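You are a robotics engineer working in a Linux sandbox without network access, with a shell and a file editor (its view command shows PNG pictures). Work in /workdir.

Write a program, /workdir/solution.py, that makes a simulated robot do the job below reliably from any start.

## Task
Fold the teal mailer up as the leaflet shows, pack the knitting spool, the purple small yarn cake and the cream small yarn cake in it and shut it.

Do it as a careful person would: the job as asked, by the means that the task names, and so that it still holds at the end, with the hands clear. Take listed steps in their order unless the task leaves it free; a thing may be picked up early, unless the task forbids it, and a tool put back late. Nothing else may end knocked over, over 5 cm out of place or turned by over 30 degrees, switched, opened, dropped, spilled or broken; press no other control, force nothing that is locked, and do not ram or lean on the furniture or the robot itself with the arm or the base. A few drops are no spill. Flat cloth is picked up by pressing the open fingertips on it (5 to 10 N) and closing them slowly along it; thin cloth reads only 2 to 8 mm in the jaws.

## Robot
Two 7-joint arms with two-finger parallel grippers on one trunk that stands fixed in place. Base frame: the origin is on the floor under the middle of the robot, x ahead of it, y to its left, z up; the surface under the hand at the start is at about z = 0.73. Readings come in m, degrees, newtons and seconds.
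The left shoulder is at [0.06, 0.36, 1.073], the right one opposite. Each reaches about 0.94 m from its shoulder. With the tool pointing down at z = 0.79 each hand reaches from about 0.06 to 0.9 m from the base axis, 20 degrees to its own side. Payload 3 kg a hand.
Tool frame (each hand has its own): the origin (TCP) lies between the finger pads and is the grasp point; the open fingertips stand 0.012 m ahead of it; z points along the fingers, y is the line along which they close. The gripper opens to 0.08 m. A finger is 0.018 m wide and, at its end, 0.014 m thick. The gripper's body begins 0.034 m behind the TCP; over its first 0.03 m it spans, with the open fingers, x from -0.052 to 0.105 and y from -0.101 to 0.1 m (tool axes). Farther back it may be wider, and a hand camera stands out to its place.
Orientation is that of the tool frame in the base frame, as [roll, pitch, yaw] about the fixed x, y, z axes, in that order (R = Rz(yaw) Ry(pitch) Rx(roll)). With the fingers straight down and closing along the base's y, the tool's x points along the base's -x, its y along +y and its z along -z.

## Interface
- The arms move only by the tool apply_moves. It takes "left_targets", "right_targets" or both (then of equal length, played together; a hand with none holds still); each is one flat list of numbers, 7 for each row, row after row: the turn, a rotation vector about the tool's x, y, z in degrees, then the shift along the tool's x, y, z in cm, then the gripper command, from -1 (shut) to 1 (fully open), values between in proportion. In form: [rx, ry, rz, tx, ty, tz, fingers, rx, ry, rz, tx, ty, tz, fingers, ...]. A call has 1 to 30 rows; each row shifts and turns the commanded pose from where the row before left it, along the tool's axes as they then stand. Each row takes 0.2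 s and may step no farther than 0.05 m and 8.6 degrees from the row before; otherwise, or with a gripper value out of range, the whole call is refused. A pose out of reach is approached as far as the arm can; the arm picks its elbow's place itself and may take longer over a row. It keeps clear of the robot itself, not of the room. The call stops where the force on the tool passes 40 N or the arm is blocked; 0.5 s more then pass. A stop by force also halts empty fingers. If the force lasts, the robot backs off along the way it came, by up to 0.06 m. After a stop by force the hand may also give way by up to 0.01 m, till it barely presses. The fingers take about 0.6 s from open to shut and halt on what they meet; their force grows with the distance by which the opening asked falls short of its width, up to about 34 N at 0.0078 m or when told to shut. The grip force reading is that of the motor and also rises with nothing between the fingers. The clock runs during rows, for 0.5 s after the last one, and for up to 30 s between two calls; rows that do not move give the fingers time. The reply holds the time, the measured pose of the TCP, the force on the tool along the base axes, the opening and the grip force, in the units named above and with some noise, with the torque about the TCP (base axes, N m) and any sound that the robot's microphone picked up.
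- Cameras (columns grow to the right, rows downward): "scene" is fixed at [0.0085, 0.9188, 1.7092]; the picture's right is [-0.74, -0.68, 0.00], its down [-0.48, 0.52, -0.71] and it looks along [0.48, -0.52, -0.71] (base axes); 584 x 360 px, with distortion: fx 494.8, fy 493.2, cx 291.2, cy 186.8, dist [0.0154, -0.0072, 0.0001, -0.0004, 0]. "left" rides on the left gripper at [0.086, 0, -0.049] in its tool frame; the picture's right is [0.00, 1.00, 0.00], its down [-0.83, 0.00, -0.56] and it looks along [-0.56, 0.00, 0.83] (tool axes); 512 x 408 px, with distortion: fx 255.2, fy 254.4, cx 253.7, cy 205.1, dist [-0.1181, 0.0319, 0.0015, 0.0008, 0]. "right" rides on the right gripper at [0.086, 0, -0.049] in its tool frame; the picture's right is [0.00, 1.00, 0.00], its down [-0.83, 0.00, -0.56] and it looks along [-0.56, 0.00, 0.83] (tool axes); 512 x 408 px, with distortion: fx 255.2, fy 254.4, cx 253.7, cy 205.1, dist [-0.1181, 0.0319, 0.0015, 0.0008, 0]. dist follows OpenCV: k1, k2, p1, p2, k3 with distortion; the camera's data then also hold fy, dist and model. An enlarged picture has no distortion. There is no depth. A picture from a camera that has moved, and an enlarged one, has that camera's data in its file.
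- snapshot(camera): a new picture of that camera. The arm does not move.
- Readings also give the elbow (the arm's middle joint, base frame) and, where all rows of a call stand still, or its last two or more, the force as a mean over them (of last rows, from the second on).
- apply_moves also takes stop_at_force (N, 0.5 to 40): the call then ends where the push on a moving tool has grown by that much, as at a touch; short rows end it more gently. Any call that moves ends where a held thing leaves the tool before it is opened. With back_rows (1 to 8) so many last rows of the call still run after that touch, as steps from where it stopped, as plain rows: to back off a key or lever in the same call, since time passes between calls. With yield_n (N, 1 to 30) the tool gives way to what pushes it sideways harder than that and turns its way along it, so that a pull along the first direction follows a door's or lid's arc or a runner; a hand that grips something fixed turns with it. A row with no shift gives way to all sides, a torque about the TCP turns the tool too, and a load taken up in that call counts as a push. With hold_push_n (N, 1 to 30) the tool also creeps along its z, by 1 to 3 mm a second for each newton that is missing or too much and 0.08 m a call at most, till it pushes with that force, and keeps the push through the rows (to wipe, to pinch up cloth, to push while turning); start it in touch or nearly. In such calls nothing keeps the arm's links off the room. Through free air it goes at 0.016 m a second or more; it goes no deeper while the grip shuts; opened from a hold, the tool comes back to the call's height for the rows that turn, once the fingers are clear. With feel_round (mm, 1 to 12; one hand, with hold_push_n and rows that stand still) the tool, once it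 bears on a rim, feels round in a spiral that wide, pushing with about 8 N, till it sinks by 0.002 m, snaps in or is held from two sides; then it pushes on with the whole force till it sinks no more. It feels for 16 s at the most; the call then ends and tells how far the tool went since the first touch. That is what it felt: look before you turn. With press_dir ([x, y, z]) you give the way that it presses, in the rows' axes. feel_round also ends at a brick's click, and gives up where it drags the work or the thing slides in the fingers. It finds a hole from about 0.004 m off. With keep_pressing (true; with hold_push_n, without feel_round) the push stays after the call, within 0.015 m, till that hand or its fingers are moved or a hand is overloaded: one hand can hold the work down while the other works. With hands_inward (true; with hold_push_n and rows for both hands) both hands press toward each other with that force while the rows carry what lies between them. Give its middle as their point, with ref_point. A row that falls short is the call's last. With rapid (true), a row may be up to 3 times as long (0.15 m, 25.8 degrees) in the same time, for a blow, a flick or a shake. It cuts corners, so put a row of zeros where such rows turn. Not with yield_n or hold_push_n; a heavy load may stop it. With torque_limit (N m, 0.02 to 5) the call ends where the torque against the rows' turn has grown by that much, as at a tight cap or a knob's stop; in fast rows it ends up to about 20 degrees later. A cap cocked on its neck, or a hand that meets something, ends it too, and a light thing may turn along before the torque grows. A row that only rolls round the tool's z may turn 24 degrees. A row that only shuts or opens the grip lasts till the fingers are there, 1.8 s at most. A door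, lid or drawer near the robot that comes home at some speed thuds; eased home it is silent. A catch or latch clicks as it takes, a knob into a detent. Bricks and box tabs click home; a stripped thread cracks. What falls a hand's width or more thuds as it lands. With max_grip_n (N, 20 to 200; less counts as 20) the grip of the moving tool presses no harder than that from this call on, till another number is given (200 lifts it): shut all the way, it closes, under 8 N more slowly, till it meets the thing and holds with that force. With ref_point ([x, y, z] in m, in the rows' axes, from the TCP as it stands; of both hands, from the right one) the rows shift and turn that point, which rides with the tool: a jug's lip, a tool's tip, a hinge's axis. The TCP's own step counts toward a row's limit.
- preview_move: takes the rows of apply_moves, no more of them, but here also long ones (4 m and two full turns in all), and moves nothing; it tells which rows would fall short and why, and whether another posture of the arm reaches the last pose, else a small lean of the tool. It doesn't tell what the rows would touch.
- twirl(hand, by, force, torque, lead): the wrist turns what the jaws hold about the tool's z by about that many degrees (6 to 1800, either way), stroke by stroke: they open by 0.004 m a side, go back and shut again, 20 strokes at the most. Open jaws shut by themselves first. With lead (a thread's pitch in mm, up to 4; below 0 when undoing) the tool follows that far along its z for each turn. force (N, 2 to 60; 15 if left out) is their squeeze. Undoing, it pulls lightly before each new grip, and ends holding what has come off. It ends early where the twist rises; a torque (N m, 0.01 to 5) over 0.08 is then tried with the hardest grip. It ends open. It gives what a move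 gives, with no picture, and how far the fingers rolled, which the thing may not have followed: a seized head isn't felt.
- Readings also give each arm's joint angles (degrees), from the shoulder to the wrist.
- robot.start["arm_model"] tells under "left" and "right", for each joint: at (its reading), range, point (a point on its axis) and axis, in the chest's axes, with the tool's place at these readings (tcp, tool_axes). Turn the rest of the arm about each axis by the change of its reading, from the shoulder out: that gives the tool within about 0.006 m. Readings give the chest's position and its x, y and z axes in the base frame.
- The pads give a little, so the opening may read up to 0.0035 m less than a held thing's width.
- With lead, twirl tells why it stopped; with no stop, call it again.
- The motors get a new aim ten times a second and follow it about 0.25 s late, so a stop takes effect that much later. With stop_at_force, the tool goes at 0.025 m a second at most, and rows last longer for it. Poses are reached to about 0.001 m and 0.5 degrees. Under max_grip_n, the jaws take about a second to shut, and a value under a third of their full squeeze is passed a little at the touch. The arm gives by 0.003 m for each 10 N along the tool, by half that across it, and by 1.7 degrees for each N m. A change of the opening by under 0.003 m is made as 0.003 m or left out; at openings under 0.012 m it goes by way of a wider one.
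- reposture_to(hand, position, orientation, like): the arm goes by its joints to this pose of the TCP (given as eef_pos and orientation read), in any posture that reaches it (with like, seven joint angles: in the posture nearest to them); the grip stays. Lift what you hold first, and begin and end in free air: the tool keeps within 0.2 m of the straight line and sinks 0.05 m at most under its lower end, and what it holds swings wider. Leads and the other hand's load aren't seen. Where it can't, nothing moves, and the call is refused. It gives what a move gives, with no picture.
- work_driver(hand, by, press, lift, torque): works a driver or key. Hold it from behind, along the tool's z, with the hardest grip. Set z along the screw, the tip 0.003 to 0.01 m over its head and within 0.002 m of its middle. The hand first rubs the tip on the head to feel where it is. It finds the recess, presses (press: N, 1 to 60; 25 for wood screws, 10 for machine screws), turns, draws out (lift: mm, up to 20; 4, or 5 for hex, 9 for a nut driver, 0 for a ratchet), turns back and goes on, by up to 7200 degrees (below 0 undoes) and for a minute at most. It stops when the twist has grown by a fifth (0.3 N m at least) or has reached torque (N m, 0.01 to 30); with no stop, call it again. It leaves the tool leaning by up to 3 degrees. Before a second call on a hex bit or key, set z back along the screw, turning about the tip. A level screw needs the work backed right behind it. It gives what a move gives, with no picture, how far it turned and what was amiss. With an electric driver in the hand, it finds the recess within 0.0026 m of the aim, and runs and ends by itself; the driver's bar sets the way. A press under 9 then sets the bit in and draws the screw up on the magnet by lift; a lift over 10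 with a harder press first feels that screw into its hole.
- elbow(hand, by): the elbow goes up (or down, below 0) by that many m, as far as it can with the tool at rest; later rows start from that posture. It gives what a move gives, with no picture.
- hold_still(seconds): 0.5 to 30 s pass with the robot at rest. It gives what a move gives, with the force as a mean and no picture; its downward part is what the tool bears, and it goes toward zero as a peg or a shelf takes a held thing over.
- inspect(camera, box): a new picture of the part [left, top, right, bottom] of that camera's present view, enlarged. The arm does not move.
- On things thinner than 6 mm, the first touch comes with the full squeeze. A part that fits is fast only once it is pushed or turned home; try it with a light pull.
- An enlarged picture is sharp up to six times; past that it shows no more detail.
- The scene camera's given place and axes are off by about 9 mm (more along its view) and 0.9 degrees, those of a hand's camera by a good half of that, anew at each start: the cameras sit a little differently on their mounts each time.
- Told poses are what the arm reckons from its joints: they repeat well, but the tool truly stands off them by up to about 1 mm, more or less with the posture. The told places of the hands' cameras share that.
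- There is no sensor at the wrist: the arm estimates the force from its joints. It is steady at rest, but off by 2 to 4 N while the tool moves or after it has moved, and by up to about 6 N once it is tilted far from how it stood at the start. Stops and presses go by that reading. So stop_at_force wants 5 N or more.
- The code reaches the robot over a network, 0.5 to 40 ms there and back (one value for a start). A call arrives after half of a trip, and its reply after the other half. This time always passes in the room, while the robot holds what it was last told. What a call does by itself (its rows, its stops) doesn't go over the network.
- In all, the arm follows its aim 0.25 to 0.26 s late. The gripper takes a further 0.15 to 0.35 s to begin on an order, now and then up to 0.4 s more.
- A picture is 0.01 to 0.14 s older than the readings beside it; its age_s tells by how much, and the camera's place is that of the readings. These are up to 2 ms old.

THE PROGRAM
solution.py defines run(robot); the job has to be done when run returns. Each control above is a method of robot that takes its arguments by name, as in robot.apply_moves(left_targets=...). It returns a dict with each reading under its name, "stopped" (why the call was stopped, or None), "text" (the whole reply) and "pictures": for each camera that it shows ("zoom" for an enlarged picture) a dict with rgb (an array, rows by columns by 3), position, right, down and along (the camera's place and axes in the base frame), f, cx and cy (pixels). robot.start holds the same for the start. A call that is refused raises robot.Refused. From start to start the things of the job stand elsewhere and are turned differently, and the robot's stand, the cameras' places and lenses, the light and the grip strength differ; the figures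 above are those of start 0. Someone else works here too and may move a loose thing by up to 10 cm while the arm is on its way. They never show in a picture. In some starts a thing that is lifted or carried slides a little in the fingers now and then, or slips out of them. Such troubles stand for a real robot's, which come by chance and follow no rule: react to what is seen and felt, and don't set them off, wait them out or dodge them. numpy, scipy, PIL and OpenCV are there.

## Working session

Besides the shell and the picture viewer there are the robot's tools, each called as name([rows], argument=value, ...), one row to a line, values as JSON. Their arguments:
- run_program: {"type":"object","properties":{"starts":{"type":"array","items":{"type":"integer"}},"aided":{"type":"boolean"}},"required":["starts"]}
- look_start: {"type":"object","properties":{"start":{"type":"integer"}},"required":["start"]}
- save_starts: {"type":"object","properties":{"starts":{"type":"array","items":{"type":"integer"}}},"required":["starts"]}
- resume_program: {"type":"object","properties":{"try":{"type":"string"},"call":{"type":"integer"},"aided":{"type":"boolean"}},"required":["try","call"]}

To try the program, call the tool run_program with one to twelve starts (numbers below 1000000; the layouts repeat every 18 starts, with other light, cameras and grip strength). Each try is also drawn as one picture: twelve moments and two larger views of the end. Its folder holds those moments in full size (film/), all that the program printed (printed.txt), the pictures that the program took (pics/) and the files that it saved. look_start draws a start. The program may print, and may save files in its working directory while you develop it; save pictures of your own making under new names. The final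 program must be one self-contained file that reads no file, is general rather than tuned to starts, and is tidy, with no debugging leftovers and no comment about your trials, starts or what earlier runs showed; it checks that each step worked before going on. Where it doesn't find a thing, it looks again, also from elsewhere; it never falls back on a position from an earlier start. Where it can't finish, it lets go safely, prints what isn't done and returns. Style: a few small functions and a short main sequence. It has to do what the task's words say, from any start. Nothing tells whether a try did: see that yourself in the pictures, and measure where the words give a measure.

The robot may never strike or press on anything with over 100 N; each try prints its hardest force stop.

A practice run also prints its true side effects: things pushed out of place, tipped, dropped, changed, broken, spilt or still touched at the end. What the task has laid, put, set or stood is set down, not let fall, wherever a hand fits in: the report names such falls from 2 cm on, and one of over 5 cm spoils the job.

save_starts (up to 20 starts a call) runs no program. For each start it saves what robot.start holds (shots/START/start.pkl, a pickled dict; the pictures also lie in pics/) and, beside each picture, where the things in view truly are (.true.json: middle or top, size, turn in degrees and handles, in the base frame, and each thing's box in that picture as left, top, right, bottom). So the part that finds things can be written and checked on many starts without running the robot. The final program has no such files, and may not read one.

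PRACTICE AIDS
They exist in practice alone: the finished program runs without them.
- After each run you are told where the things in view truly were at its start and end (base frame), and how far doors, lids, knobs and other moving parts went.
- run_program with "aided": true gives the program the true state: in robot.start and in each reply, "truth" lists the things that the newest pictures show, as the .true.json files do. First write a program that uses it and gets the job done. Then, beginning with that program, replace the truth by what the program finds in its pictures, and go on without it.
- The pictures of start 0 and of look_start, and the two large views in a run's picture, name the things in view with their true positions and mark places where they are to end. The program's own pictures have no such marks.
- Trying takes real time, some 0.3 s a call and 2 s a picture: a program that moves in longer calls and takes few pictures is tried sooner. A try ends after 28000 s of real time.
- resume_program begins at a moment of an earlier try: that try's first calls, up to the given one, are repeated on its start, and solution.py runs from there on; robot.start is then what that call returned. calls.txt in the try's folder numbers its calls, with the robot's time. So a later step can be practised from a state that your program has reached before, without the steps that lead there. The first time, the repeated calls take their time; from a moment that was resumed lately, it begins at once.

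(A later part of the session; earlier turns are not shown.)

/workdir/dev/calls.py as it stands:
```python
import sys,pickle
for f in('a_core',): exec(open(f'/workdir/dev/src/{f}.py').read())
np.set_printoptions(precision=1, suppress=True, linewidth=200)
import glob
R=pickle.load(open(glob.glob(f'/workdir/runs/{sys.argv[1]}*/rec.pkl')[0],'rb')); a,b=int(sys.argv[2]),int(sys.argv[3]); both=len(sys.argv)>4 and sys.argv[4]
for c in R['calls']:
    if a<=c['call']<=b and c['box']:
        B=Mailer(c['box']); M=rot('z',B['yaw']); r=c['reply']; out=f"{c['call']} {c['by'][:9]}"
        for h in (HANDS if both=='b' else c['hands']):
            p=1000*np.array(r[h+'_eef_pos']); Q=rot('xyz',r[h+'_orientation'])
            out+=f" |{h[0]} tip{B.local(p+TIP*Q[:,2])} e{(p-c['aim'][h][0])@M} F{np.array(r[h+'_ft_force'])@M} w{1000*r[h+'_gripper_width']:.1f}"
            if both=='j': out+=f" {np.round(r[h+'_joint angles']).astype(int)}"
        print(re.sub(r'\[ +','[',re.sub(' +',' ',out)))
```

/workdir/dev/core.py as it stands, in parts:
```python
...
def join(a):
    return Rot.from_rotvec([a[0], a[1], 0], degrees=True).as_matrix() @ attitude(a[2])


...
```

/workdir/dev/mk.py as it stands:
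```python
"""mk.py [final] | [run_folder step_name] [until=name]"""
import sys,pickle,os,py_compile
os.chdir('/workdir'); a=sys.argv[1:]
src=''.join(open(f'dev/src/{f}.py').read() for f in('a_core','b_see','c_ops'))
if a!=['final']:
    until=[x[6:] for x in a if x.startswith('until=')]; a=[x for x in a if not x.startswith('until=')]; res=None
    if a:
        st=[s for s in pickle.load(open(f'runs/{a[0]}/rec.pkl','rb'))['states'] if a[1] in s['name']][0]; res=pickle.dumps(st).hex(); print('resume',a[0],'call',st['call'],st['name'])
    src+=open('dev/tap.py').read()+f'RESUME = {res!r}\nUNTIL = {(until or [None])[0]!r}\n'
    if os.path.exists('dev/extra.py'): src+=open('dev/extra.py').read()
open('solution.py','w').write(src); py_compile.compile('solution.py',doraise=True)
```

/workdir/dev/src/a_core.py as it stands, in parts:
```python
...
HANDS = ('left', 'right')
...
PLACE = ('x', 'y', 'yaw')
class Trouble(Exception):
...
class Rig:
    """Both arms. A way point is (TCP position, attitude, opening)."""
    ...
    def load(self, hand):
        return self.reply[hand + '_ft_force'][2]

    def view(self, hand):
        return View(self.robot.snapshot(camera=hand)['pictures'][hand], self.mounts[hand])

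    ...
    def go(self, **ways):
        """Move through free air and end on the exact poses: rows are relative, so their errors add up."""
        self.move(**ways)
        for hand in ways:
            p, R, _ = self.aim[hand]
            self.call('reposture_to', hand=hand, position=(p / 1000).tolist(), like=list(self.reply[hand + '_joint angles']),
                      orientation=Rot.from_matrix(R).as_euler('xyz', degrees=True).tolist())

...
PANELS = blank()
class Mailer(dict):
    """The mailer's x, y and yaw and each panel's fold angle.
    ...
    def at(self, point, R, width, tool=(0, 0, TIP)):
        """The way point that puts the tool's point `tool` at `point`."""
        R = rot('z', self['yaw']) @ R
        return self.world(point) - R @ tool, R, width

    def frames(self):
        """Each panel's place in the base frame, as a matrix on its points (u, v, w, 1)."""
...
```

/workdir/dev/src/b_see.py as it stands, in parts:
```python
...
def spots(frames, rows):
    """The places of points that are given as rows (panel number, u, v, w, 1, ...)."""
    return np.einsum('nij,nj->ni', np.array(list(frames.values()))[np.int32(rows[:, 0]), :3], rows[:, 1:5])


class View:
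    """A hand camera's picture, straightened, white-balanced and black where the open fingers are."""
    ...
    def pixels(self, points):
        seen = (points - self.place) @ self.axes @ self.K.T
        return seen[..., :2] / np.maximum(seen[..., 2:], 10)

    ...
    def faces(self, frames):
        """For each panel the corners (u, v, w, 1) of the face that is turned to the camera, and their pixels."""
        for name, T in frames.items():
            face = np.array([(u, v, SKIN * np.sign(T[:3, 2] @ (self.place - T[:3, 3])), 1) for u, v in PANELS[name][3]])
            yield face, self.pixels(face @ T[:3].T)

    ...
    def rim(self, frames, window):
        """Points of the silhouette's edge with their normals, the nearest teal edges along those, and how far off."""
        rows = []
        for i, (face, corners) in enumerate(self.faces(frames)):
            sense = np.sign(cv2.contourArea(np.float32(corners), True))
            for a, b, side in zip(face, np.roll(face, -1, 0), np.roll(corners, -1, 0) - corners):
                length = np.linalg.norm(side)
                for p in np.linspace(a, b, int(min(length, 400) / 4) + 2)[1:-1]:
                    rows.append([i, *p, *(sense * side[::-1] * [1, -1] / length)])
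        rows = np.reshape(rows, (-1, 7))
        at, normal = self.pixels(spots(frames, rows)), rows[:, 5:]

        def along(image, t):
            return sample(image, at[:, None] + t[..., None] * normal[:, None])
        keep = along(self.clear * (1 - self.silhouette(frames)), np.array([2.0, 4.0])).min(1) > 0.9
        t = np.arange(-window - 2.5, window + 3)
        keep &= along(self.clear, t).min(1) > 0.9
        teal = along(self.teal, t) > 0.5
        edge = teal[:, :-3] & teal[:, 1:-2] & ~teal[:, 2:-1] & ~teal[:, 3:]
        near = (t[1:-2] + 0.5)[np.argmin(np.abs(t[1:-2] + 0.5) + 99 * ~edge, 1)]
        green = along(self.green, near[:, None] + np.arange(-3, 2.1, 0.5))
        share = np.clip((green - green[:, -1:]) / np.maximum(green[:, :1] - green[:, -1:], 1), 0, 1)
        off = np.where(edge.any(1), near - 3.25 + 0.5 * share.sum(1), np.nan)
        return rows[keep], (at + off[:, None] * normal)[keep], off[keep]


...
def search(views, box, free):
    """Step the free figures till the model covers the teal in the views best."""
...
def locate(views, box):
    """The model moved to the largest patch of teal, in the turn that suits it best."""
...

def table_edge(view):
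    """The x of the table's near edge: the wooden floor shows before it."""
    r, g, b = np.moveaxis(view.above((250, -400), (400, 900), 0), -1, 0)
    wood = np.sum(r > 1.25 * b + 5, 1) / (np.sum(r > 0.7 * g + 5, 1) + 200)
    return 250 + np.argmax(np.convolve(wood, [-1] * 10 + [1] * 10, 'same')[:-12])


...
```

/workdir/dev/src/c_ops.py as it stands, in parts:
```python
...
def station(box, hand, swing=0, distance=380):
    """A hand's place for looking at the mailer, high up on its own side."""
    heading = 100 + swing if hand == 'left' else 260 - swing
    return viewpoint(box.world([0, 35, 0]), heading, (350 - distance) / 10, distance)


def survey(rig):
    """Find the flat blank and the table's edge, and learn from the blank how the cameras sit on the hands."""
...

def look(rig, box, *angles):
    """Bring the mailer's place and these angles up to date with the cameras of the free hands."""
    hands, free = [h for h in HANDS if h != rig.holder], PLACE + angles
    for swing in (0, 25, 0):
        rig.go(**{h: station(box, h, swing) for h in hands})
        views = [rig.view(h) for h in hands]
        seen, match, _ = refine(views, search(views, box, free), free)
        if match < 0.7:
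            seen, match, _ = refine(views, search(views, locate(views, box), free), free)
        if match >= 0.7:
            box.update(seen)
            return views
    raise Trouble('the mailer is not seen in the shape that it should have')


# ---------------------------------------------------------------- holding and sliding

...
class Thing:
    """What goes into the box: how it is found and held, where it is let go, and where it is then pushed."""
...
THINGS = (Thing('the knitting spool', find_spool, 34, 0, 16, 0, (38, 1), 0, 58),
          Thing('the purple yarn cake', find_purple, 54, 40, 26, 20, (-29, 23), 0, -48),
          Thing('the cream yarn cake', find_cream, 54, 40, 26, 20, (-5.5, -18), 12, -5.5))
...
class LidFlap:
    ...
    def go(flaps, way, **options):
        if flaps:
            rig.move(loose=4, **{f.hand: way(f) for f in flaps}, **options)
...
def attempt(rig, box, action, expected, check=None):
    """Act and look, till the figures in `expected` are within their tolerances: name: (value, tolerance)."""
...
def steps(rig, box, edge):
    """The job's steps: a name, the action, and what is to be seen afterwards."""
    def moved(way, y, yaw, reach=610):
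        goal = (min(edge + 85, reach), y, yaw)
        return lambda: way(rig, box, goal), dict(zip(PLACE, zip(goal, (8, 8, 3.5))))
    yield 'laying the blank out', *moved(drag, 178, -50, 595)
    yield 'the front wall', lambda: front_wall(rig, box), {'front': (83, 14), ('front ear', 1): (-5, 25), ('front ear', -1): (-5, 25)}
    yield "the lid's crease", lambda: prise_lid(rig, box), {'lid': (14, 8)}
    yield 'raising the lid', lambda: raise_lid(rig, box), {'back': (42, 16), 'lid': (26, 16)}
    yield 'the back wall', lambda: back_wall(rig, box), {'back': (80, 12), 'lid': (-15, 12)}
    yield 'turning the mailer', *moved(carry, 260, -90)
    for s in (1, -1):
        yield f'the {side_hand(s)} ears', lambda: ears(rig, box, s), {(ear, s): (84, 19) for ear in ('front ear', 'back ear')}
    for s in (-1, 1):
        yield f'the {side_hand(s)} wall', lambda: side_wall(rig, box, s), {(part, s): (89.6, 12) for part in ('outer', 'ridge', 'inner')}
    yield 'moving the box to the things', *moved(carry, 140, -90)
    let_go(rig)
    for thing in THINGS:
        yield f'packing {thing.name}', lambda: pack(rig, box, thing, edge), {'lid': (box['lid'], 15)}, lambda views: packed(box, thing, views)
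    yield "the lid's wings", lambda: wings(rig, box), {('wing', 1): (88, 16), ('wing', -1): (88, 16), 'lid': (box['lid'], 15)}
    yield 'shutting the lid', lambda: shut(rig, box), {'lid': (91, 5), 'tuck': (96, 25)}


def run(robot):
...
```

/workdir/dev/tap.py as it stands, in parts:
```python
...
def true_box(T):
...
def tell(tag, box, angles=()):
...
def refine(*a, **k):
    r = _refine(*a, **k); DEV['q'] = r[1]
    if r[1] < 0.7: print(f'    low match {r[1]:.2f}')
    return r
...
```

```bash
cd /workdir; cat > dev/relook.py <<'EOF'
"""relook.py run... : redo the recorded looks with the present source"""
import sys,pickle,glob,time
src=''.join(open(f'/workdir/dev/src/{f}.py').read() for f in('a_core','b_see','c_ops'))+open('/workdir/dev/tap.py').read()
exec(src)
for r in sys.argv[1:]:
    R=pickle.load(open(glob.glob(f'/workdir/runs/{r}*/rec.pkl')[0],'rb'))
    for L in R['looks']:
        P=R['pics'][L['first']:L['first']+2]
        if len(P)>1 and (P[1]['call']-P[0]['call']>1): P=P[:1]
        views=[View(p['pic'],L['mounts'][p['hand']]) for p in P]; DEV['T']={e['name']:e for p in P for e in p['truth']}; DEV['calls']=P[0]['call']
        t=time.time(); seen,DEV['q']=fit(views,Mailer(L['before']),L['angles']); tell(f"{r} {L['step'][:14]} {time.time()-t:.1f}s",seen,L['angles'])
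EOF
python - <<'EOF'
p='/workdir/dev/src/c_ops.py'; s=open(p).read()
a=s.index("def look("); b=s.index("# ---------------------------------------------------------------- holding")
s=s[:a]+'''def look(rig, box, *angles):
    """Bring the mailer's model up to date with the cameras of the free hands; these angles may be far off."""
    hands = [h for h in HANDS if h != rig.holder]
    for swing, least in ((0, 0.7), (25, 0.7), (0, 0.6)):
        rig.go(**{h: station(box, h, swing) for h in hands})
        views = [rig.view(h) for h in hands]
        seen, match = fit(views, box, angles)
        if match >= least:
            box.update(seen)
            return views
    raise Trouble('the mailer is not seen in the shape that it should have')


'''+s[b:]
s=s.replace("{'back': (80, 12), 'lid': (-15, 12)}","{'back': (82, 12), 'lid': (-13, 11), ('back ear', 1): (-5, 25), ('back ear', -1): (-5, 25)}")
open(p,'w').write(s)
p='/workdir/dev/src/b_see.py'; s=open(p).read()
s=s.replace('''def table_edge(''','''def fit(views, box, angles):
    """The model that suits the views, and its match; where that is poor, the mailer is sought anew."""
    opened = tuple(name for name in PANELS if name in angles or abs(box[name]) > 2)
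    best = refine(views, search(views, box, PLACE + angles), PLACE + opened)[:2]
    if best[1] < 0.75:
        again = refine(views, search(views, locate(views, box), PLACE + opened), PLACE + opened)[:2]
        best = max(best, again, key=lambda found: found[1])
    return best


def table_edge(''')
open(p,'w').write(s)
EOF
python dev/relook.py 052 054 055 050
```

```text
  052 the front wall 0.3s c178 t0 q0.87 at 472,178,-47.3 err [-0.  -0.6] -0.2 front=85/84 Rfe=0/-9
  052 the lid's crea 0.3s c199 t0 q0.86 at 474,179,-46.9 err [-0.2 -0.2] 0.1 lid=14/14 Rfe=0/-9
  052 raising the li 0.4s c215 t0 q0.85 at 474,179,-46.5 err [-0.3 -0. ] 0.1 back=8/8 lid=34/34 Rfe=0/-9
  052 raising the li 0.3s c224 t0 q0.84 at 474,179,-46.5 err [-0.3  0.3] 0.1 front=-6/84 back=9/9 lid=35/35 Rfe=0/-9
  052 raising the li 0.3s c233 t0 q0.87 at 474,180,-46.6 err [-0.5  0.4] 0.0 back=9/8 lid=35/35 Rfe=0/-9
  052 raising the li 0.3s c242 t0 q0.87 at 474,180,-46.6 err [ 0.2 -0.2] 0.0 back=9/9 lid=35/36 Rfe=0/-9
  054 raising the li 0.2s c217 t0 q0.84 at 473,179,-46.6 err [-0.8 -0.3] 0.0 back=38/38 lid=30/30 Rfe=0/-9
  054 the back wall 0.6s c231 t0 q0.85 at 415,83,-24.0 err [ 0.6 -0.4] -0.2 front=95/84 back=46/45 lid=30/30 Rfe=0/-9
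  054 the back wall 0.5s c251 t0 q0.76 at 400,-25,-2.1 err [ 0.7 -0.4] 0.2 front=91/84 back=46/47 lid=31/30 Rfe=0/-9 Lfe=0/-9
  055 raising the li 0.3s c218 t0 q0.86 at 473,179,-46.4 err [-1.1 -0.3] -0.2 back=33/33 lid=29/29 Rfe=0/-9
    low match 0.69
    low match 0.69
  055 the back wall 1.4s c232 t0 q0.69 at 456,162,-46.8 err [ 0.9 -0.2] -0.2 back=81/83 lid=-9/-11 Rfe=0/-9 Rbe=0/-8 Lbe=0/-8
  050 the front wall 0.3s c61 t0 q0.95 at 476,183,-50.0 err [ 0.1 -0.1] 0.3 front=2/1
  050 the front wall 0.3s c79 t0 q0.97 at 479,185,-49.7 err [ 0.8 -0.2] -0.3 front=2/1
  050 the front wall 0.3s c96 t0 q0.97 at 482,187,-49.6 err [ 0.  -0.6] -0.1 front=1/1
  050 the front wall 0.3s c117 t0 q0.91 at 483,188,-49.1 err [-0.5 -0.5] 0.3 front=83/83
  050 the lid's crea 0.3s c137 t0 q0.90 at 484,188,-49.0 err [-0.6  0. ] -0.4 lid=14/14
  050 raising the li 0.3s c152 t0 q0.87 at 484,189,-48.6 err [-0.7  0.1] 0.1 back=22/22 lid=19/20
  050 raising the li 0.3s c160 t0 q0.88 at 484,189,-48.6 err [-0.7  0.1] 0.1 back=26/26 lid=21/21
  050 the back wall 0.6s c171 t0 q0.80 at 397,123,-38.1 err [ 0.5 -0.8] 0.0 back=16/16 lid=40/44 tuck=0/-14
  050 the back wall 1.4s c190 t0 q0.72 at 380,89,-36.5 err [ 1.1 -1.8] 0.4 back=72/73 lid=-7/-0 tuck=0/-20
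```

```bash
cd /workdir; python - <<'EOF'
p='/workdir/dev/src/b_see.py'; s=open(p).read()
a=s.index("def fit("); b=s.index("def table_edge")
s=s[:a]+'''def fit(views, box, angles):
    """The model that suits the views, and its match; where that is poor, the mailer is sought anew."""
    free = PLACE + angles
    best = refine(views, search(views, box, free), free)[:2]
    if best[1] < 0.7:
        best = max(best, refine(views, search(views, locate(views, box), free), free)[:2], key=lambda found: found[1])
    return best


'''+s[b:]
open(p,'w').write(s)
EOF
cat > dev/over.py <<'EOF'
"""over.py run look_index [true] : overlay of the model on a recorded look -> v/over.png"""
import sys,pickle,glob,time
src=''.join(open(f'/workdir/dev/src/{f}.py').read() for f in('a_core','b_see','c_ops'))+open('/workdir/dev/tap.py').read()
exec(src)
R=pickle.load(open(glob.glob(f'/workdir/runs/{sys.argv[1]}*/rec.pkl')[0],'rb')); L=R['looks'][int(sys.argv[2])]
P=R['pics'][L['first']:L['first']+2]
if len(P)>1 and (P[1]['call']-P[0]['call']>1): P=P[:1]
views=[View(p['pic'],L['mounts'][p['hand']]) for p in P]; DEV['T']={e['name']:e for p in P for e in p['truth']}
box=Mailer(L.get('after') or L['before'])
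if len(sys.argv)>3: box.update(true_box(DEV['T'])); box,q,_=refine(views,box,PLACE); print('true match',q)
out=[]
for v in views:
    im=np.uint8(255*(np.clip(v.rgb,0,255)/255)**0.6)[...,::-1].copy(); im=cv2.resize(im,None,fx=1.5,fy=1.5)
    fr=box.frames(); rows,edge,off=v.rim(fr,2); at=v.pixels(spots(fr,rows))
    for p,o in zip(at,off): cv2.circle(im,tuple(np.int32((p+.5)*1.5)),1,(0,255,0) if abs(o)<1.5 else (0,0,255),-1)
    out.append(im)
cv2.imwrite('/workdir/v/over.png',np.hstack(out))
EOF
python dev/over.py 055 1 true
```

```text
true match 0.7582417582417582
```

View /workdir/v/over.png

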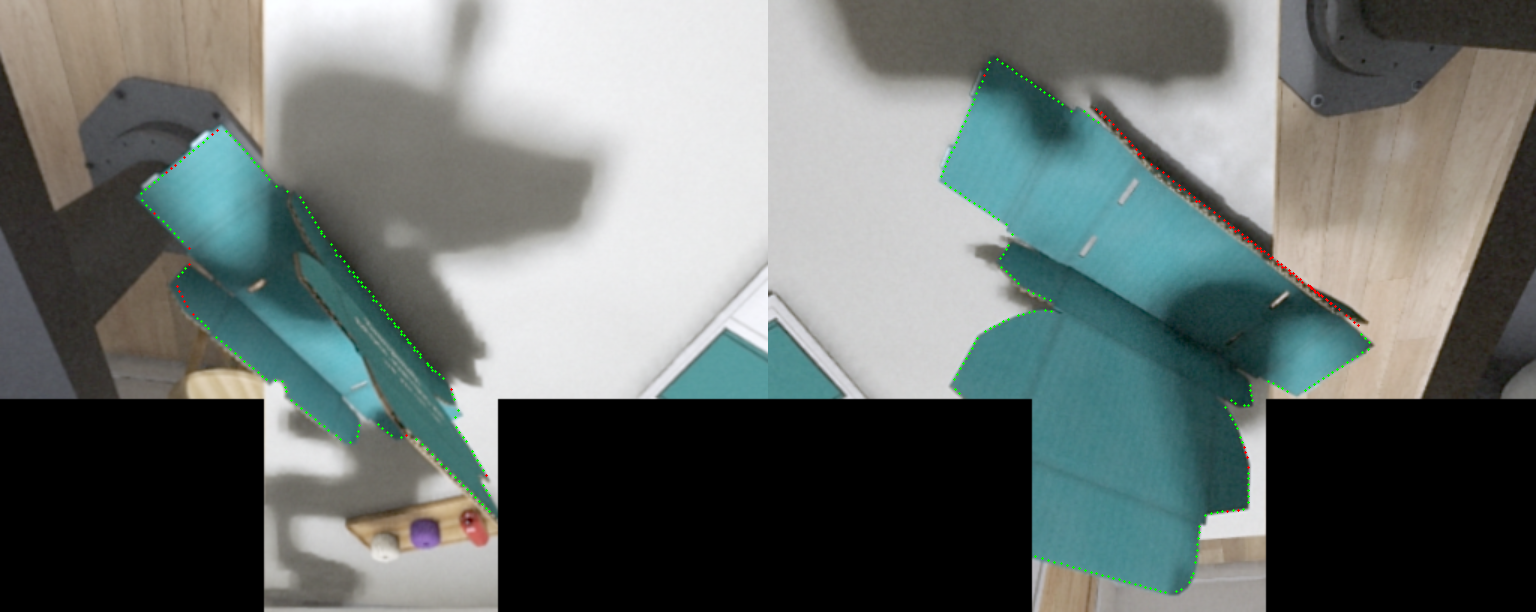

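```bash
cd /workdir; python - <<'EOF'
p='/workdir/dev/src/b_see.py'; s=open(p).read()
s=s.replace('''        rows = []
        for i, (face, corners) in enumerate(self.faces(frames)):
            sense = np.sign(cv2.contourArea(np.float32(corners), True))
''','''        rows = []
        for i, ((face, corners), T) in enumerate(zip(self.faces(frames), frames.values())):
            sight = T[:3] @ face.mean(0) - self.place
            if abs(sight @ T[:3, 2]) < 0.15 * np.linalg.norm(sight):   # seen edge-on, it shows its brown cut
                continue
            sense = np.sign(cv2.contourArea(np.float32(corners), True))
''')
open(p,'w').write(s)
p='/workdir/dev/src/c_ops.py'; s=open(p).read()
s=s.replace("{'back': (82, 12), 'lid': (-13, 11), ('back ear', 1): (-5, 25), ('back ear', -1): (-5, 25)}","{'back': (82, 12), 'lid': (-13, 11), 'front': (80, 20), **both('back ear', -6, 25)}")
s=s.replace("{'front': (83, 14), ('front ear', 1): (-5, 25), ('front ear', -1): (-5, 25)}","{'front': (83, 14), **both('front ear', -6, 25)}")
s=s.replace("{('wing', 1): (88, 16), ('wing', -1): (88, 16), 'lid': (box['lid'], 15)}","{'lid': (box['lid'], 15), **both('wing', 88, 16)}")
s=s.replace('''    yield 'laying the blank out\'''','''
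    def both(part, *angle):
        return {(part, s): angle for s in (1, -1)}
    yield 'laying the blank out\'''')
open(p,'w').write(s)
EOF
python dev/over.py 055 1 true; python dev/relook.py 054 055 | cut -c1-150
python dev/mk.py 055_start0 "the back wall"
```

```text
true match 0.8698060941828255
  054 raising the li 0.2s c217 t0 q0.83 at 473,179,-46.6 err [-0.8 -0.2] 0.0 back=38/38 lid=30/30 Rfe=0/-9
  054 the back wall 0.5s c231 t0 q0.95 at 415,84,-24.0 err [ 0.5 -0.3] -0.3 back=45/45 lid=30/30 Rfe=0/-9
  054 the back wall 0.4s c251 t0 q0.91 at 400,-26,-2.1 err [ 0.7 -0.5] 0.2 back=46/47 lid=31/30 Rfe=0/-9 Lfe=0/-9
  055 raising the li 0.2s c218 t0 q0.86 at 473,179,-46.4 err [-1.1 -0.2] -0.2 back=33/33 lid=29/29 Rfe=0/-9
    low match 0.69
    low match 0.69
  055 the back wall 1.2s c232 t0 q0.69 at 456,162,-46.8 err [ 0.9 -0.4] -0.1 back=81/83 lid=-8/-11 Rfe=0/-9 Rbe=0/-8 Lbe=0/-8
resume 055_start0 call 218 the back wall
```

resume_program(try="055_start0", call=218, aided=true)

```text
start 0: the program ran to its end; ended at 354 s after 21 calls; force stops 0; side effects: none; picture: runs/056_start0/film.png
truly, at the start (base frame, m): teal mailer middle [0.548, 0.198, 0.731], turned -66.0 degrees; knitting spool middle [0.736, -0.217, 0.751], turned 124.0 degrees; teal mailer inside top [0.552, 0.2, 0.733], turned -66.0 degrees; small yarn cake middle [0.661, -0.253, 0.753], turned -56.0 degrees; small yarn cake middle [0.604, -0.321, 0.753], turned -16.0 degrees; wooden tray middle [0.668, -0.263, 0.737], turned 124.0 degrees; teal mailer back wall middle [0.625, 0.233, 0.731], turned to -0.0 degrees (shut 90.0, open 0.0); teal mailer lid middle [0.7, 0.266, 0.731], turned to -0.0 degrees (shut 90.0, open 0.0); teal mailer left back ear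 middle [0.577, 0.337, 0.731], turned to 0.0 degrees (shut 90.0, open 0.0); teal mailer left lid wing middle [0.66, 0.36, 0.731], turned to 0.0 degrees (shut 90.0, open 0.0); teal mailer left outer wall middle [0.499, 0.309, 0.731], turned to -0.0 degrees (shut 90.0, open 0.0); teal mailer right back ear middle [0.67, 0.127, 0.731], turned to 0.0 degrees (shut 90.0, open 0.0); teal mailer right lid wing middle [0.743, 0.173, 0.731], turned to 0.0 degrees (shut 90.0, open 0.0); teal mailer left wall top middle [0.486, 0.337, 0.731], turned to 0.0 degrees (shut 90.0, open 0.0); teal mailer tuck flap middle [0.772, 0.298, 0.731], turned to -0.0 degrees (shut 90.0, open 0.0); teal mailer right outer wall middle [0.597, 0.088, 0.731], turned to -0.0 degrees (shut 90.0, open 0.0)
truly, at the end (base frame, m): teal mailer middle [0.455, 0.161, 0.732], turned -47.0 degrees; knitting spool middle [0.736, -0.217, 0.751], turned 124.0 degrees; teal mailer inside top [0.458, 0.164, 0.733], turned -47.0 degrees; small yarn cake middle [0.661, -0.253, 0.753], turned -56.0 degrees; small yarn cake middle [0.604, -0.321, 0.753], turned -16.0 degrees; teal mailer left lid wing middle [0.443, 0.29, 0.84], turned to 0.0 degrees (shut 90.0, open 0.0); teal mailer tuck flap middle [0.53, 0.231, 0.914], turned to -1.4 degrees (shut 90.0, open 0.0); teal mailer lid middle [0.512, 0.215, 0.839], turned to -10.3 degrees (shut 90.0, open 0.0); teal mailer left back ear middle [0.423, 0.288, 0.757], turned to -8.0 degrees (shut 90.0, open 0.0); teal mailer right lid wing middle [0.582, 0.14, 0.84], turned to 0.0 degrees (shut 90.0, open 0.0); teal mailer left front ear middle [0.329, 0.2, 0.757], turned to -8.8 degrees (shut 90.0, open 0.0); teal mailer left outer wall middle [0.372, 0.25, 0.732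], turned to -0.0 degrees (shut 90.0, open 0.0); teal mailer left wall top middle [0.351, 0.272, 0.731], turned to -0.0 degrees (shut 90.0, open 0.0); teal mailer back wall middle [0.498, 0.202, 0.759], turned to 83.3 degrees (shut 90.0, open 0.0); teal mailer right front ear middle [0.485, 0.033, 0.757], turned to -8.8 degrees (shut 90.0, open 0.0); teal mailer left inner wall middle [0.33, 0.294, 0.731], turned to -0.0 degrees (shut 90.0, open 0.0)
truly, parts that move: teal mailer back wall turns from 90 (shut) to 0 (open) degrees: -0 at the start, -0.1 to 144.6 on the way, 83.3 at the end; teal mailer lid turns from 90 (shut) to 0 (open) degrees: -0 at the start, -42.7 to 59.7 on the way, -10.3 at the end; teal mailer left back ear turns from 90 (shut) to 0 (open) degrees: 0 at the start, -19.4 to 0.1 on the way, -8 at the end; teal mailer left lid wing turns from 90 (shut) to 0 (open) degrees: 0 at the start, 0 to 0 on the way, 0 at the end; teal mailer left outer wall turns from 90 (shut) to 0 (open) degrees: -0 at the start, -0 to 0.4 on the way, -0 at the end; teal mailer right back ear turns from 90 (shut) to 0 (open) degrees: 0 at the start, -19.4 to 0.1 on the way, -8 at the end; teal mailer right lid wing turns from 90 (shut) to 0 (open) degrees: 0 at the start, 0 to 0 on the way, 0 at the end; teal mailer left wall top turns from 90 (shut) to 0 (open) degrees: 0 at the start, 0 to 0 on the way, -0 at the end
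the back wall
  look c233 t342 q0.87 at 455,161,-47.1 err [ 0.1 -0.6] -0.1 front=79/79 back=82/83 lid=-10/-10 Rfe=0/-9 Rbe=-6/-8 Lbe=-7/-8
turning the mailer
    ~ 234 left hand out of reach, approached as far as the arm can: row 6 (row 6: joint 4, 6 at its end (1 is at the shoulder); short by 0.009 m and 1.0 degrees
    ~ 237 left hand out of reach, approached as far as the arm can: row 4 (row 4: joint 6, 7 at its end (1 is at the shoulder); short by 0.034 m and 7.0 degrees
NOT DONE: turning the mailer (left hand out of reach, approached as far as the arm can: row 4 (row 4: joint 6, 7 at its end (1 is at the shoulder); short by 0.034 m and 7.0 degrees))
    ~ 239 left hand out of reach, approached as far as the arm can: row 1 (row 1: joint 6, 7 at its end (1 is at the shoulder); short by 0.013 m and 0.0 degrees
```

```bash
cd /workdir; python dev/calls.py 056 229 240 j | cut -c1-250; cat dev/dry2.py; python - <<'EOF'
import pickle,glob
s=pickle.load(open(sorted(glob.glob('/workdir/shots/*/start.pkl'))[0],'rb'))
for h in('left','right'):
    m=s['arm_model'][h]; print(h, type(m), m.keys() if hasattr(m,'keys') else '')
    print(m)
EOF
```

```text
229 look |l tip[-115.9 112.3 246.1] e[0.7 -0.2 -0.9] F[0.8 1.2 -0.3] w79.9 [18 -17 -17 150 -3 46 -76] |r tip[84.2 -77.5 246.4] e[1.2 0.1 -0.6] F[0.4 1.6 1.4] w79.7 [-26 67 93 112 -68 81 6]
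234 hold_fron |l tip[-66.5 -82.7 134. ] e[0. 0. 0.] F[-0.5 0.2 -0.6] w50.0 [125 -32 -82 174 52 -33 -67]
235 back_off |l tip[-66.5 -82.7 134. ] e[0. 0. 0.] F[-0.6 0.1 -0.6] w70.0 [125 -32 -82 174 52 -33 -67]
236 back_off |l tip[-95.6 -82.7 186.9] e[0. -0.1 0.4] F[-1. -0.3 -0.9] w70.0 [98 -34 -48 172 92 -26 -98]
237 look |l tip[-106.2 14.4 216. ] e[0. 0. 0.] F[-2.8 0.8 -1.6] w75.0 [94 -19 -72 140 161 -33 -209] |r tip[84.1 -67.8 246.9] e[0. 0. 0.] F[1.2 1. 1.1] w79.7 [-29 64 92 115 -65 78 5]
238 back_off |l tip[-106.3 14.2 216. ] e[-0.1 -0.1 0. ] F[-2.9 0.7 -1.5] w79.9 [94 -19 -72 140 161 -33 -209]
239 back_off |l tip[-107.3 14.5 218. ] e[0. 0. 0.] F[-1. 0.4 -1.4] w79.9 [92 -20 -70 141 160 -33 -208]
import sys
for f in('a_core','b_see','c_ops'): exec(open(f'dev/src/{f}.py').read())
exec(open('dev/dry.py').read())
import pickle,json,glob
class D2(Dry):
    near=9e9
    def reply(s):
        r=Dry.reply(s); r['right_grasp_force']=3
        return r
    def apply_moves(s,left_targets=None,right_targets=None,**k):
        for t in(left_targets,right_targets):
            if t: 
                w=np.reshape(t,(-1,7)); assert np.linalg.norm(w[:,:3],axis=1).max()<8.55 and np.linalg.norm(w[:,3:6],axis=1).max()<5
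        n=len(left_targets or right_targets)//7
        for i in range(n):
            Dry.apply_moves(s,left_targets and left_targets[7*i:7*i+7],right_targets and right_targets[7*i:7*i+7]); s.t-=0.5
            A,B=(1000*s.P[h][0]+HULL@s.P[h][1].T for h in HANDS)
            s.near=min(s.near,cKDTree(A).query(B)[0].min())
        s.t+=0.5; return s.reply()
from scipy.spatial import cKDTree
g=lambda a,b,c,d,e,f:[(x,y,z) for x in np.linspace(a,b,3) for y in np.linspace(c,d,max(2,int((d-c)/15))) for z in np.linspace(e,f,4)]
HULL=np.array(g(-8,8,-54,54,-34,12)+g(-28,28,-102,102,-100,-36)+g(-52,-29,-14,14,-79,-39)+g(76,103,-13,13,-75,-45)+[(50*np.cos(a),50*np.sin(a),z) for a in np.arange(12)*np.pi/6 for z in np.arange(-260,-100,20)])
def look(rig,box,*a): rig.move(**{h:station(box,h) for h in HANDS if h!=rig.holder}); return []
Rig.width=lambda s,h:3.0
holding=lambda *a:True
Rig.press=lambda *a:None
Rig.view=lambda *a:None
for edge,start,things in((382,(520,135,-122),[(613,-196),(695,-186),(771,-142)]),(432,(572,75,-30),[(545,-190),(624,-215),(711,-205)]),(532,(661,242,-68),[(803,-108),(721,-106),(639,-140)])):
    r=D2(); rig=Rig(r); box=Mailer.fromkeys(PANELS,0.); box.update(zip(PLACE,start))
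    packed=lambda *a:True
    Thing.find=lambda s,*a:(np.array(things[THINGS.index(s)],float),90 if s is THINGS[0] else None)
    look(rig,box); print('edge',edge); r.near=9e9
    for name,*st in steps(rig,box,edge):
        if 'wall' in name: rig.__class__.clicks=property(lambda s:int(r.t/8),lambda s,v:None)
        attempt(rig,box,*st); r.report('  %-32s near %3.0f'%(name,r.near)); r.near=9e9
left <class 'dict'> dict_keys(['at', 'range', 'point', 'axis', 'slides', 'tcp', 'tool_axes'])
{'at': [6.56, 4.49, 4.31, 115.08, -0.39, 60.43, 11.11], 'range': [[-164.0, 164.0], [-99.0, 99.0], [-164.0, 164.0], [6.0, 174.0], [-164.0, 164.0], [-33.0, 179.0], [-209.0, 119.0]], 'point': [[0.06, 0.36, 0.0], [0.06, 0.36, 0.0], [0.0846, 0.3572, 0.315], [0.1654, 0.3416, 0.3086], [0.5332, 0.2704, 0.1909], [0.5332, 0.2704, 0.1909], [0.6196, 0.2535, 0.0839]], 'axis': [[0.0, 0.0, -1.0], [0.1143, 0.9934, 0.0], [-0.0778, 0.0089, -0.9969], [0.1883, 0.9821, -0.0059], [-0.8538, 0.1667, 0.4933], [0.1916, 0.9815, 0.0], [-0.0002, 0.0, 1.0]], 'slides': [False, False, False, False, False, False, False], 'tcp': [0.6197, 0.2535, -0.0161], 'tool_axes': [[-1.0, -0.0012, -0.0002], [-0.0012, 1.0, 0.0], [0.0002, 0.0, -1.0]]}
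right <class 'dict'> dict_keys(['at', 'range', 'point', 'axis', 'slides', 'tcp', 'tool_axes'])
{'at': [7.37, -6.25, 5.44, 139.0, 0.83, 47.23, 12.23], 'range': [[-164.0, 164.0], [-99.0, 99.0], [-164.0, 164.0], [6.0, 174.0], [-164.0, 164.0], [-33.0, 179.0], [-209.0, 119.0]], 'point': [[0.06, -0.36, 0.0], [0.06, -0.36, 0.0], [0.0259, -0.3644, 0.3141], [0.1058, -0.3462, 0.3231], [0.4358, -0.2735, 0.1228], [0.4358, -0.2735, 0.1228], [0.5218, -0.2548, 0.0158]], 'axis': [[0.0, 0.0, 1.0], [-0.1283, 0.9917, 0.0], [-0.108, -0.014, 0.9941], [-0.2212, 0.9752, -0.0103], [0.7174, 0.1555, -0.6791], [-0.2116, 0.9774, 0.0004], [0.0, 0.0004, -1.0]], 'slides': [False, False, False, False, False, False, False], 'tcp': [0.5218, -0.2548, -0.0842], 'tool_axes': [[-1.0, 0.0002, 0.0], [0.0002, 1.0, 0.0003], [0.0, 0.0004, -1.0]]}
```

```bash
cd /workdir; cat dev/dry.py; cat dev/layouts.py | head -30; ls shots | tr '\n' ' '; ls shots/0 shots/0/pics
```

```text
"""Kinematics-only stand-in: reports the wrist's reach per logged stage."""
import numpy as np
from scipy.spatial.transform import Rotation as Rot
def reach(h,p,R):
    S=np.array([0.06,0.36 if h=='left' else -0.36,1.073]); d=p-0.2104*R[:,2]-S; z=d@R[:,2]; rho=np.linalg.norm(d-z*R[:,2])
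    return np.hypot(rho-0.088,z)
class Dry:
    def __init__(s):
        s.P={'left':[np.array([0.6,0.25,1.05]),np.diag([-1.,1,-1]),80],'right':[np.array([0.5,-0.25,1.0]),np.diag([-1.,1,-1]),80]}; s.t=0; s.m={}; s.start=s.reply()
    def reply(s):
        r={'clock':s.t,'stopped':None,'text':''}
        for h,(p,R,w) in s.P.items():
            r[h+'_eef_pos']=p; r[h+'_orientation']=Rot.from_matrix(R).as_euler('xyz',degrees=True); r[h+'_gripper_width']=w/1000; r[h+'_ft_force']=[0,0,0]
        return r
    def apply_moves(s,left_targets=None,right_targets=None,**k):
        for h,t in(('left',left_targets),('right',right_targets)):
            if t is None: continue
            for w in np.reshape(t,(-1,7)):
                p,R,_=s.P[h]; s.P[h]=[p+R@w[3:6]/100,R@Rot.from_rotvec(w[:3],degrees=True).as_matrix(),40*(w[6]+1)]
                s.m[h]=max(s.m.get(h,0),reach(h,*s.P[h][:2]))
        s.t+=0.5+0.2*len(left_targets or right_targets)/7; return s.reply()
    def hold_still(s,seconds): s.t+=seconds; return s.reply()
    def report(s,tag): print(tag,round(s.t),{h:round(float(v),3) for h,v in s.m.items()},'<<<<' if max(s.m.values(),default=0)>0.705 else ''); s.m={}
import pickle,json,sys,numpy as np,cv2
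exec(open('dev/lib0.py').read())
tiles=[]
xs=np.arange(1.15,0.30,-0.0033); ys=np.arange(0.80,-0.50,-0.0033)
X,Y=np.meshgrid(xs,ys,indexing='ij'); P=np.stack([X,Y,0*X+0.73],-1).reshape(-1,3)
for n in range(18):
    s=pickle.load(open(f'shots/{n}/start.pkl','rb')); pic=s['pictures']['scene']
    uv=project(pic,P).reshape(X.shape+(2,)).astype(np.float32)
    im=cv2.remap(np.ascontiguousarray(pic['rgb'][...,::-1]),uv[...,0],uv[...,1],cv2.INTER_LINEAR)
    for x in (0.4,0.6,0.8,1.0):
        r=int((1.15-x)/0.0033); im[r,::4]=(0,0,255)
    for y in (-0.2,0,0.2,0.4,0.6):
        c=int((0.8-y)/0.0033); im[::4,c]=(0,0,255) if y else (255,0,0)
    cv2.putText(im,str(n),(4,20),0,0.7,(0,255,255),2); tiles.append(im)
tiles+= [0*im]*2
cv2.imwrite('v/layouts.png',np.vstack([np.hstack(tiles[i:i+4]) for i in range(0,20,4)]))
0 1 10 11 12 13 14 15 16 17 2 3 4 5 6 7 8 9 shots/0:
pics
start.pkl

shots/0/pics:
000_left.json
000_left.png
000_left.true.json
000_right.json
000_right.png
000_right.true.json
000_scene.json
000_scene.png
000_scene.true.json
```

```bash
cd /workdir; cat > dev/kin.py <<'EOF'
"""Joint-level dry run of the whole job on the 18 layouts: kin.py [starts...] [-v]"""
import sys,pickle,json,glob
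for f in('a_core','b_see','c_ops'): exec(open(f'/workdir/dev/src/{f}.py').read())
from scipy.spatial import cKDTree
np.set_printoptions(precision=0,suppress=True,linewidth=200)
class Arm:
    def __init__(s,m):
        s.at=np.array(m['at']); s.q=s.at.copy(); s.lo,s.hi=np.array(m['range']).T; s.pt=1000*np.array(m['point'])+[0,0,1073]; s.ax=np.array(m['axis']); s.ax/=np.linalg.norm(s.ax,axis=1)[:,None]
        s.tcp=1000*np.array(m['tcp'])+[0,0,1073]; s.R0=Rot.from_matrix(np.array(m['tool_axes']).T).as_matrix()
    def fk(s,q):
        R,t=np.eye(3),np.zeros(3); P,A=[],[]
        for p,a,d in zip(s.pt,s.ax,np.radians(q-s.at)):
            P.append(R@p+t); A.append(R@a); M=cv2.Rodrigues(a*d)[0]; t=t+R@(p-M@p); R=R@M
        return R@s.tcp+t,R@s.R0,np.array(P),np.array(A)
    def ik(s,p,R):
        q=s.q
        for i in range(25):
            x,Q,P,A=s.fk(q); e=np.r_[(p-x)/300,cv2.Rodrigues(R@Q.T)[0].ravel()]
            if np.abs(e).max()<3e-4: break
            J=np.vstack([np.cross(A,x-P).T/300,A.T]); W=np.ones(7)
            for _ in range(3):
                d=np.degrees((J*W).T@np.linalg.solve((J*W)@J.T+1e-4*np.eye(6),e)); d*=min(1,10/np.abs(d).max())
                bad=((q+d<s.lo)|(q+d>s.hi))&(W>0)
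                if not bad.any(): break
                W[bad]=0
            q=np.clip(q+d,s.lo,s.hi)
        s.q=q; s.P=P; return np.linalg.norm(e[:3])*300+np.degrees(np.linalg.norm(e[3:]))
g=lambda a,b,c,d,e,f:[(x,y,z) for x in np.linspace(a,b,3) for y in np.linspace(c,d,max(2,int((d-c)/15))) for z in np.linspace(e,f,4)]
HULL=np.array(g(-8,8,-54,54,-34,12)+g(-28,28,-102,102,-100,-36)+g(-52,-29,-14,14,-79,-39)+g(76,103,-13,13,-75,-45)+[(50*np.cos(a),50*np.sin(a),z) for a in np.arange(12)*np.pi/6 for z in np.arange(-260,-100,20)])
class Dry:
    class Refused(Exception): pass
    def __init__(s,start):
        s.A={h:Arm(start['arm_model'][h]) for h in HANDS}; s.P={h:[*s.A[h].fk(s.A[h].q)[:2],80] for h in HANDS}; s.t=0; s.reset(); s.start=s.reply()
    def reset(s): s.Q={h:[] for h in HANDS}; s.near=999; s.far=0
    def reply(s):
        r={'clock':s.t,'stopped':None,'text':'','right_grasp_force':3}
        for h,(p,R,w) in s.P.items():
            r[h+'_eef_pos']=p/1000; r[h+'_orientation']=Rot.from_matrix(R).as_euler('xyz',degrees=True); r[h+'_gripper_width']=w/1000; r[h+'_ft_force']=[0,0,10]; r[h+'_joint angles']=s.A[h].q
        return r
    def apply_moves(s,left_targets=None,right_targets=None,**k):
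        T={h:np.reshape(t,(-1,7)) for h,t in(('left',left_targets),('right',right_targets)) if t}
        for ws in zip(*T.values()):
            for h,w in zip(T,ws):
                assert np.linalg.norm(w[:3])<8.55 and np.linalg.norm(w[3:6])<5
                p,R,_=s.P[h]; p,R=p+R@w[3:6]*10,R@Rot.from_rotvec(w[:3],degrees=True).as_matrix(); s.P[h]=[p,R,40*(w[6]+1)]
                err=s.A[h].ik(p,R); s.Q[h].append(np.r_[s.A[h].q,err,np.linalg.norm(s.A[h].P[4]-s.A[h].P[0])])
            A,B=(s.P[h][0]+HULL@s.P[h][1].T for h in HANDS)
            if np.linalg.norm(s.P['left'][0]-s.P['right'][0])<330: s.near=min(s.near,cKDTree(A).query(B)[0].min())
            s.far=max(s.far,*(np.r_[0,(X[:,0]-0.25*(X[:,2]-730))[(X[:,2]<960)&(X[:,1]>-50)]].max() for X in(A,B))); s.t+=0.2
        s.t+=0.5; return s.reply()
    def hold_still(s,seconds): s.t+=seconds; return s.reply()
    def reposture_to(s,**k): s.t+=0.8; return s.reply()
    def report(s,tag,edge,verbose):
        out=f'  {tag[:22]:22s} t{s.t:.0f} gap {s.near:.0f} far+{s.far-edge:.0f}'; bad=s.near<12 or s.far-edge>415
        for h,Q in s.Q.items():
            if Q:
                Q=np.array(Q); lo,hi=Q.min(0),Q.max(0); A=s.A[h]; tight=[f'j{i+1}' for i in range(7) if min(lo[i]-A.lo[i],A.hi[i]-hi[i])<6]
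                out+=f' |{h[0]} d{lo[8]:.0f}-{hi[8]:.0f} j6 {lo[5]:.0f} j5 {lo[4]:.0f},{hi[4]:.0f} e{hi[7]:.0f} '+' '.join(tight); bad|=bool(tight) or hi[7]>1 or lo[8]<255 or hi[8]>706 or lo[5]<3
        if verbose or bad: print(out,'<<<' if bad else '')
        s.reset()
def look(rig,box,*a): rig.go(**{h:station(box,h) for h in HANDS if h!=rig.holder}); return []
Rig.width=lambda s,h:3.0
holding=packed=lambda *a:True
Rig.press=lambda *a:None
Rig.view=lambda *a:None
def layout(n):
    T={}
    for f in glob.glob(f'/workdir/shots/{n}/pics/*.true.json'):
        t=json.load(open(f)); t=t['things'] if isinstance(t,dict) else t
        for e in t: T[e['name'],tuple(e['centre'])]=e
    pick=lambda k:[e for (name,_),e in T.items() if name.endswith(k)]
    return pick('teal mailer')[0],pick('spool')+pick('cake'),pick('tray')
EDGES=pickle.load(open('/workdir/dev/edges.pkl','rb')) if glob.glob('/workdir/dev/edges.pkl') else None
if __name__=='__main__':
  verbose='-v' in sys.argv
  for n in [int(a) for a in sys.argv[1:] if a!='-v'] or range(18):
    start=pickle.load(open(f'/workdir/shots/{n}/start.pkl','rb')); m,things,tray=layout(n); edge=EDGES[n]
    r=Dry(start); rig=Rig(r); box=Mailer.fromkeys(PANELS,0.); box.update(x=1000*m['centre'][0],y=1000*m['centre'][1],yaw=m['yaw'])
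    things=(things+things[-1:]*3)[:3]
    Thing.find=lambda s,*a:(1000*np.array(things[THINGS.index(s)]['centre'][:2]),things[0]['yaw'] if s is THINGS[0] else None)
    rig.clicks=0; Rig.clicks=property(lambda s:int(r.t/8),lambda s,v:None)
    locate=lambda v,b:box; refine=lambda *a:(box,1,np.zeros((2,6))); table_edge=lambda v:edge
    class V: remount=lambda *a:None
    Rig.view=lambda *a:V()
    print('start',n,'edge',edge,np.array([box[k] for k in PLACE])); survey(rig); r.report('survey',edge,verbose)
    for name,*st in steps(rig,box,edge):
        attempt(rig,box,*st); r.report(name,edge,verbose)
        if name=='the back wall': box['x']-=18; box['y']-=16
EOF
python - <<'EOF'
import sys; sys.argv=['x']; __name__='m'
exec(open('/workdir/dev/kin.py').read())
E=[]
for n in range(18):
    m,th,tray=layout(n); s=pickle.load(open(f'/workdir/shots/{n}/start.pkl','rb'))
    e=[table_edge(View(s['pictures'][h],np.zeros(6))) for h in HANDS]
    print(n,e,1000*np.array(m['centre'][:2]),m['yaw'],[(1000*np.array(t['centre'][:2])).round().astype(int).tolist() for t in th],th[0]['yaw'],[((1000*np.array(t['centre'][:2])).round().astype(int).tolist(),t['yaw']) for t in tray])
EOF
```

```text
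Traceback (most recent call last):
  File "<stdin>", line 5, in <module>
  File "<string>", line 70, in layout
KeyError: 'centre'
```

```bash
cd /workdir; sed -i "s/for e in t: T\[e\['name'\],tuple(e\['centre'\])\]=e/T.update({(e['name'],tuple(e['centre'])):e for e in t if 'centre' in e})/" dev/kin.py; python - <<'EOF'
import sys; sys.argv=['x']; __name__='m'
exec(open('/workdir/dev/kin.py').read())
for n in range(18):
    m,th,tray=layout(n); s=pickle.load(open(f'/workdir/shots/{n}/start.pkl','rb'))
    e=[int(table_edge(View(s['pictures'][h],np.zeros(6)))) for h in HANDS]
    print(n,e,1000*np.array(m['centre'][:2]),m['yaw'],[(1000*np.array(t['centre'][:2])).round().astype(int).tolist() for t in th],th[0]['yaw'],[((1000*np.array(t['centre'][:2])).round().astype(int).tolist(),t['yaw'],t.get('size')) for t in tray])
EOF
```

```text
0 [250, 634] [548. 198.] -66.0 [[736, -217], [661, -253], [604, -321]] 124.0 [([668, -263], 124.0, [0.15, 0.26, 0.014])]
1 [433, 440] [572.  75.] -30.0 [[545, -190], [624, -215], [711, -205]] -100.0 [([626, -203], -100.0, [0.15, 0.26, 0.014])]
2 [529, 531] [661. 242.] -68.0 [[803, -108], [721, -106], [639, -140]] 97.0 [([722, -118], 97.0, [0.15, 0.26, 0.014])]
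3 [250, 576] [569. 210.] -124.0 [[581, -121], [597, -202], [647, -275]] -161.0 [([609, -198], -161.0, [0.15, 0.26, 0.014])]
4 [250, 382] [525.  85.] -105.0 [[723, -333], [677, -264], [602, -217]] 42.0 [([668, -272], 42.0, [0.15, 0.26, 0.014])]
5 [250, 565] [573. 131.] -84.0 [[518, -199], [593, -235], [681, -238]] -108.0 []
6 [250, 592] [561. 161.] -106.0 [[691, -181], [614, -211], [551, -274]] 119.0 []
7 [631, 431] [579. 201.] 40.0 [[632, -165], [587, -235], [572, -322]] 155.0 [([598, -240], 155.0, [0.15, 0.26, 0.014])]
8 [430, 250] [608. 213.] -73.0 [[652, -98], [693, -170], [764, -223]] -143.0 [([703, -163], -143.0, [0.15, 0.26, 0.014])]
9 [250, 433] [588. 118.] -29.0 [[619, -325], [654, -250], [656, -162]] -17.0 []
10 [250, 435] [542.  79.] -123.0 [[618, -276], [535, -269], [452, -297]] 93.0 [([536, -281], 93.0, [0.15, 0.26, 0.014])]
11 [431, 250] [548. 238.] -116.0 [[606, -144], [676, -189], [763, -203]] -115.0 [([681, -178], -115.0, [0.15, 0.26, 0.014])]
12 [250, 595] [596. 164.] -110.0 [[553, -337], [594, -265], [603, -177]] -22.0 [([583, -260], -22.0, [0.15, 0.26, 0.014])]
13 [432, 575] [647. 132.] 0.0 [[514, -228], [591, -259], [679, -257]] -104.0 [([594, -248], -104.0, [0.15, 0.26, 0.014])]
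14 [250, 626] [519. 135.] -122.0 [[613, -196], [695, -186], [771, -142]] -76.0 [([692, -174], -76.0, [0.15, 0.26, 0.014])]
15 [617, 630] [540. 154.] -64.0 [[553, -284], [557, -201], [526, -119]] 5.0 [([545, -203], 5.0, [0.15, 0.26, 0.014])]
16 [250, 615] [599. 174.] -103.0 [[629, -120], [632, -202], [669, -282]] -171.0 [([644, -200], -171.0, [0.15, 0.26, 0.014])]
17 [490, 484] [609. 220.] -81.0 [[601, -184], [669, -137], [716, -62]] -48.0 []
```

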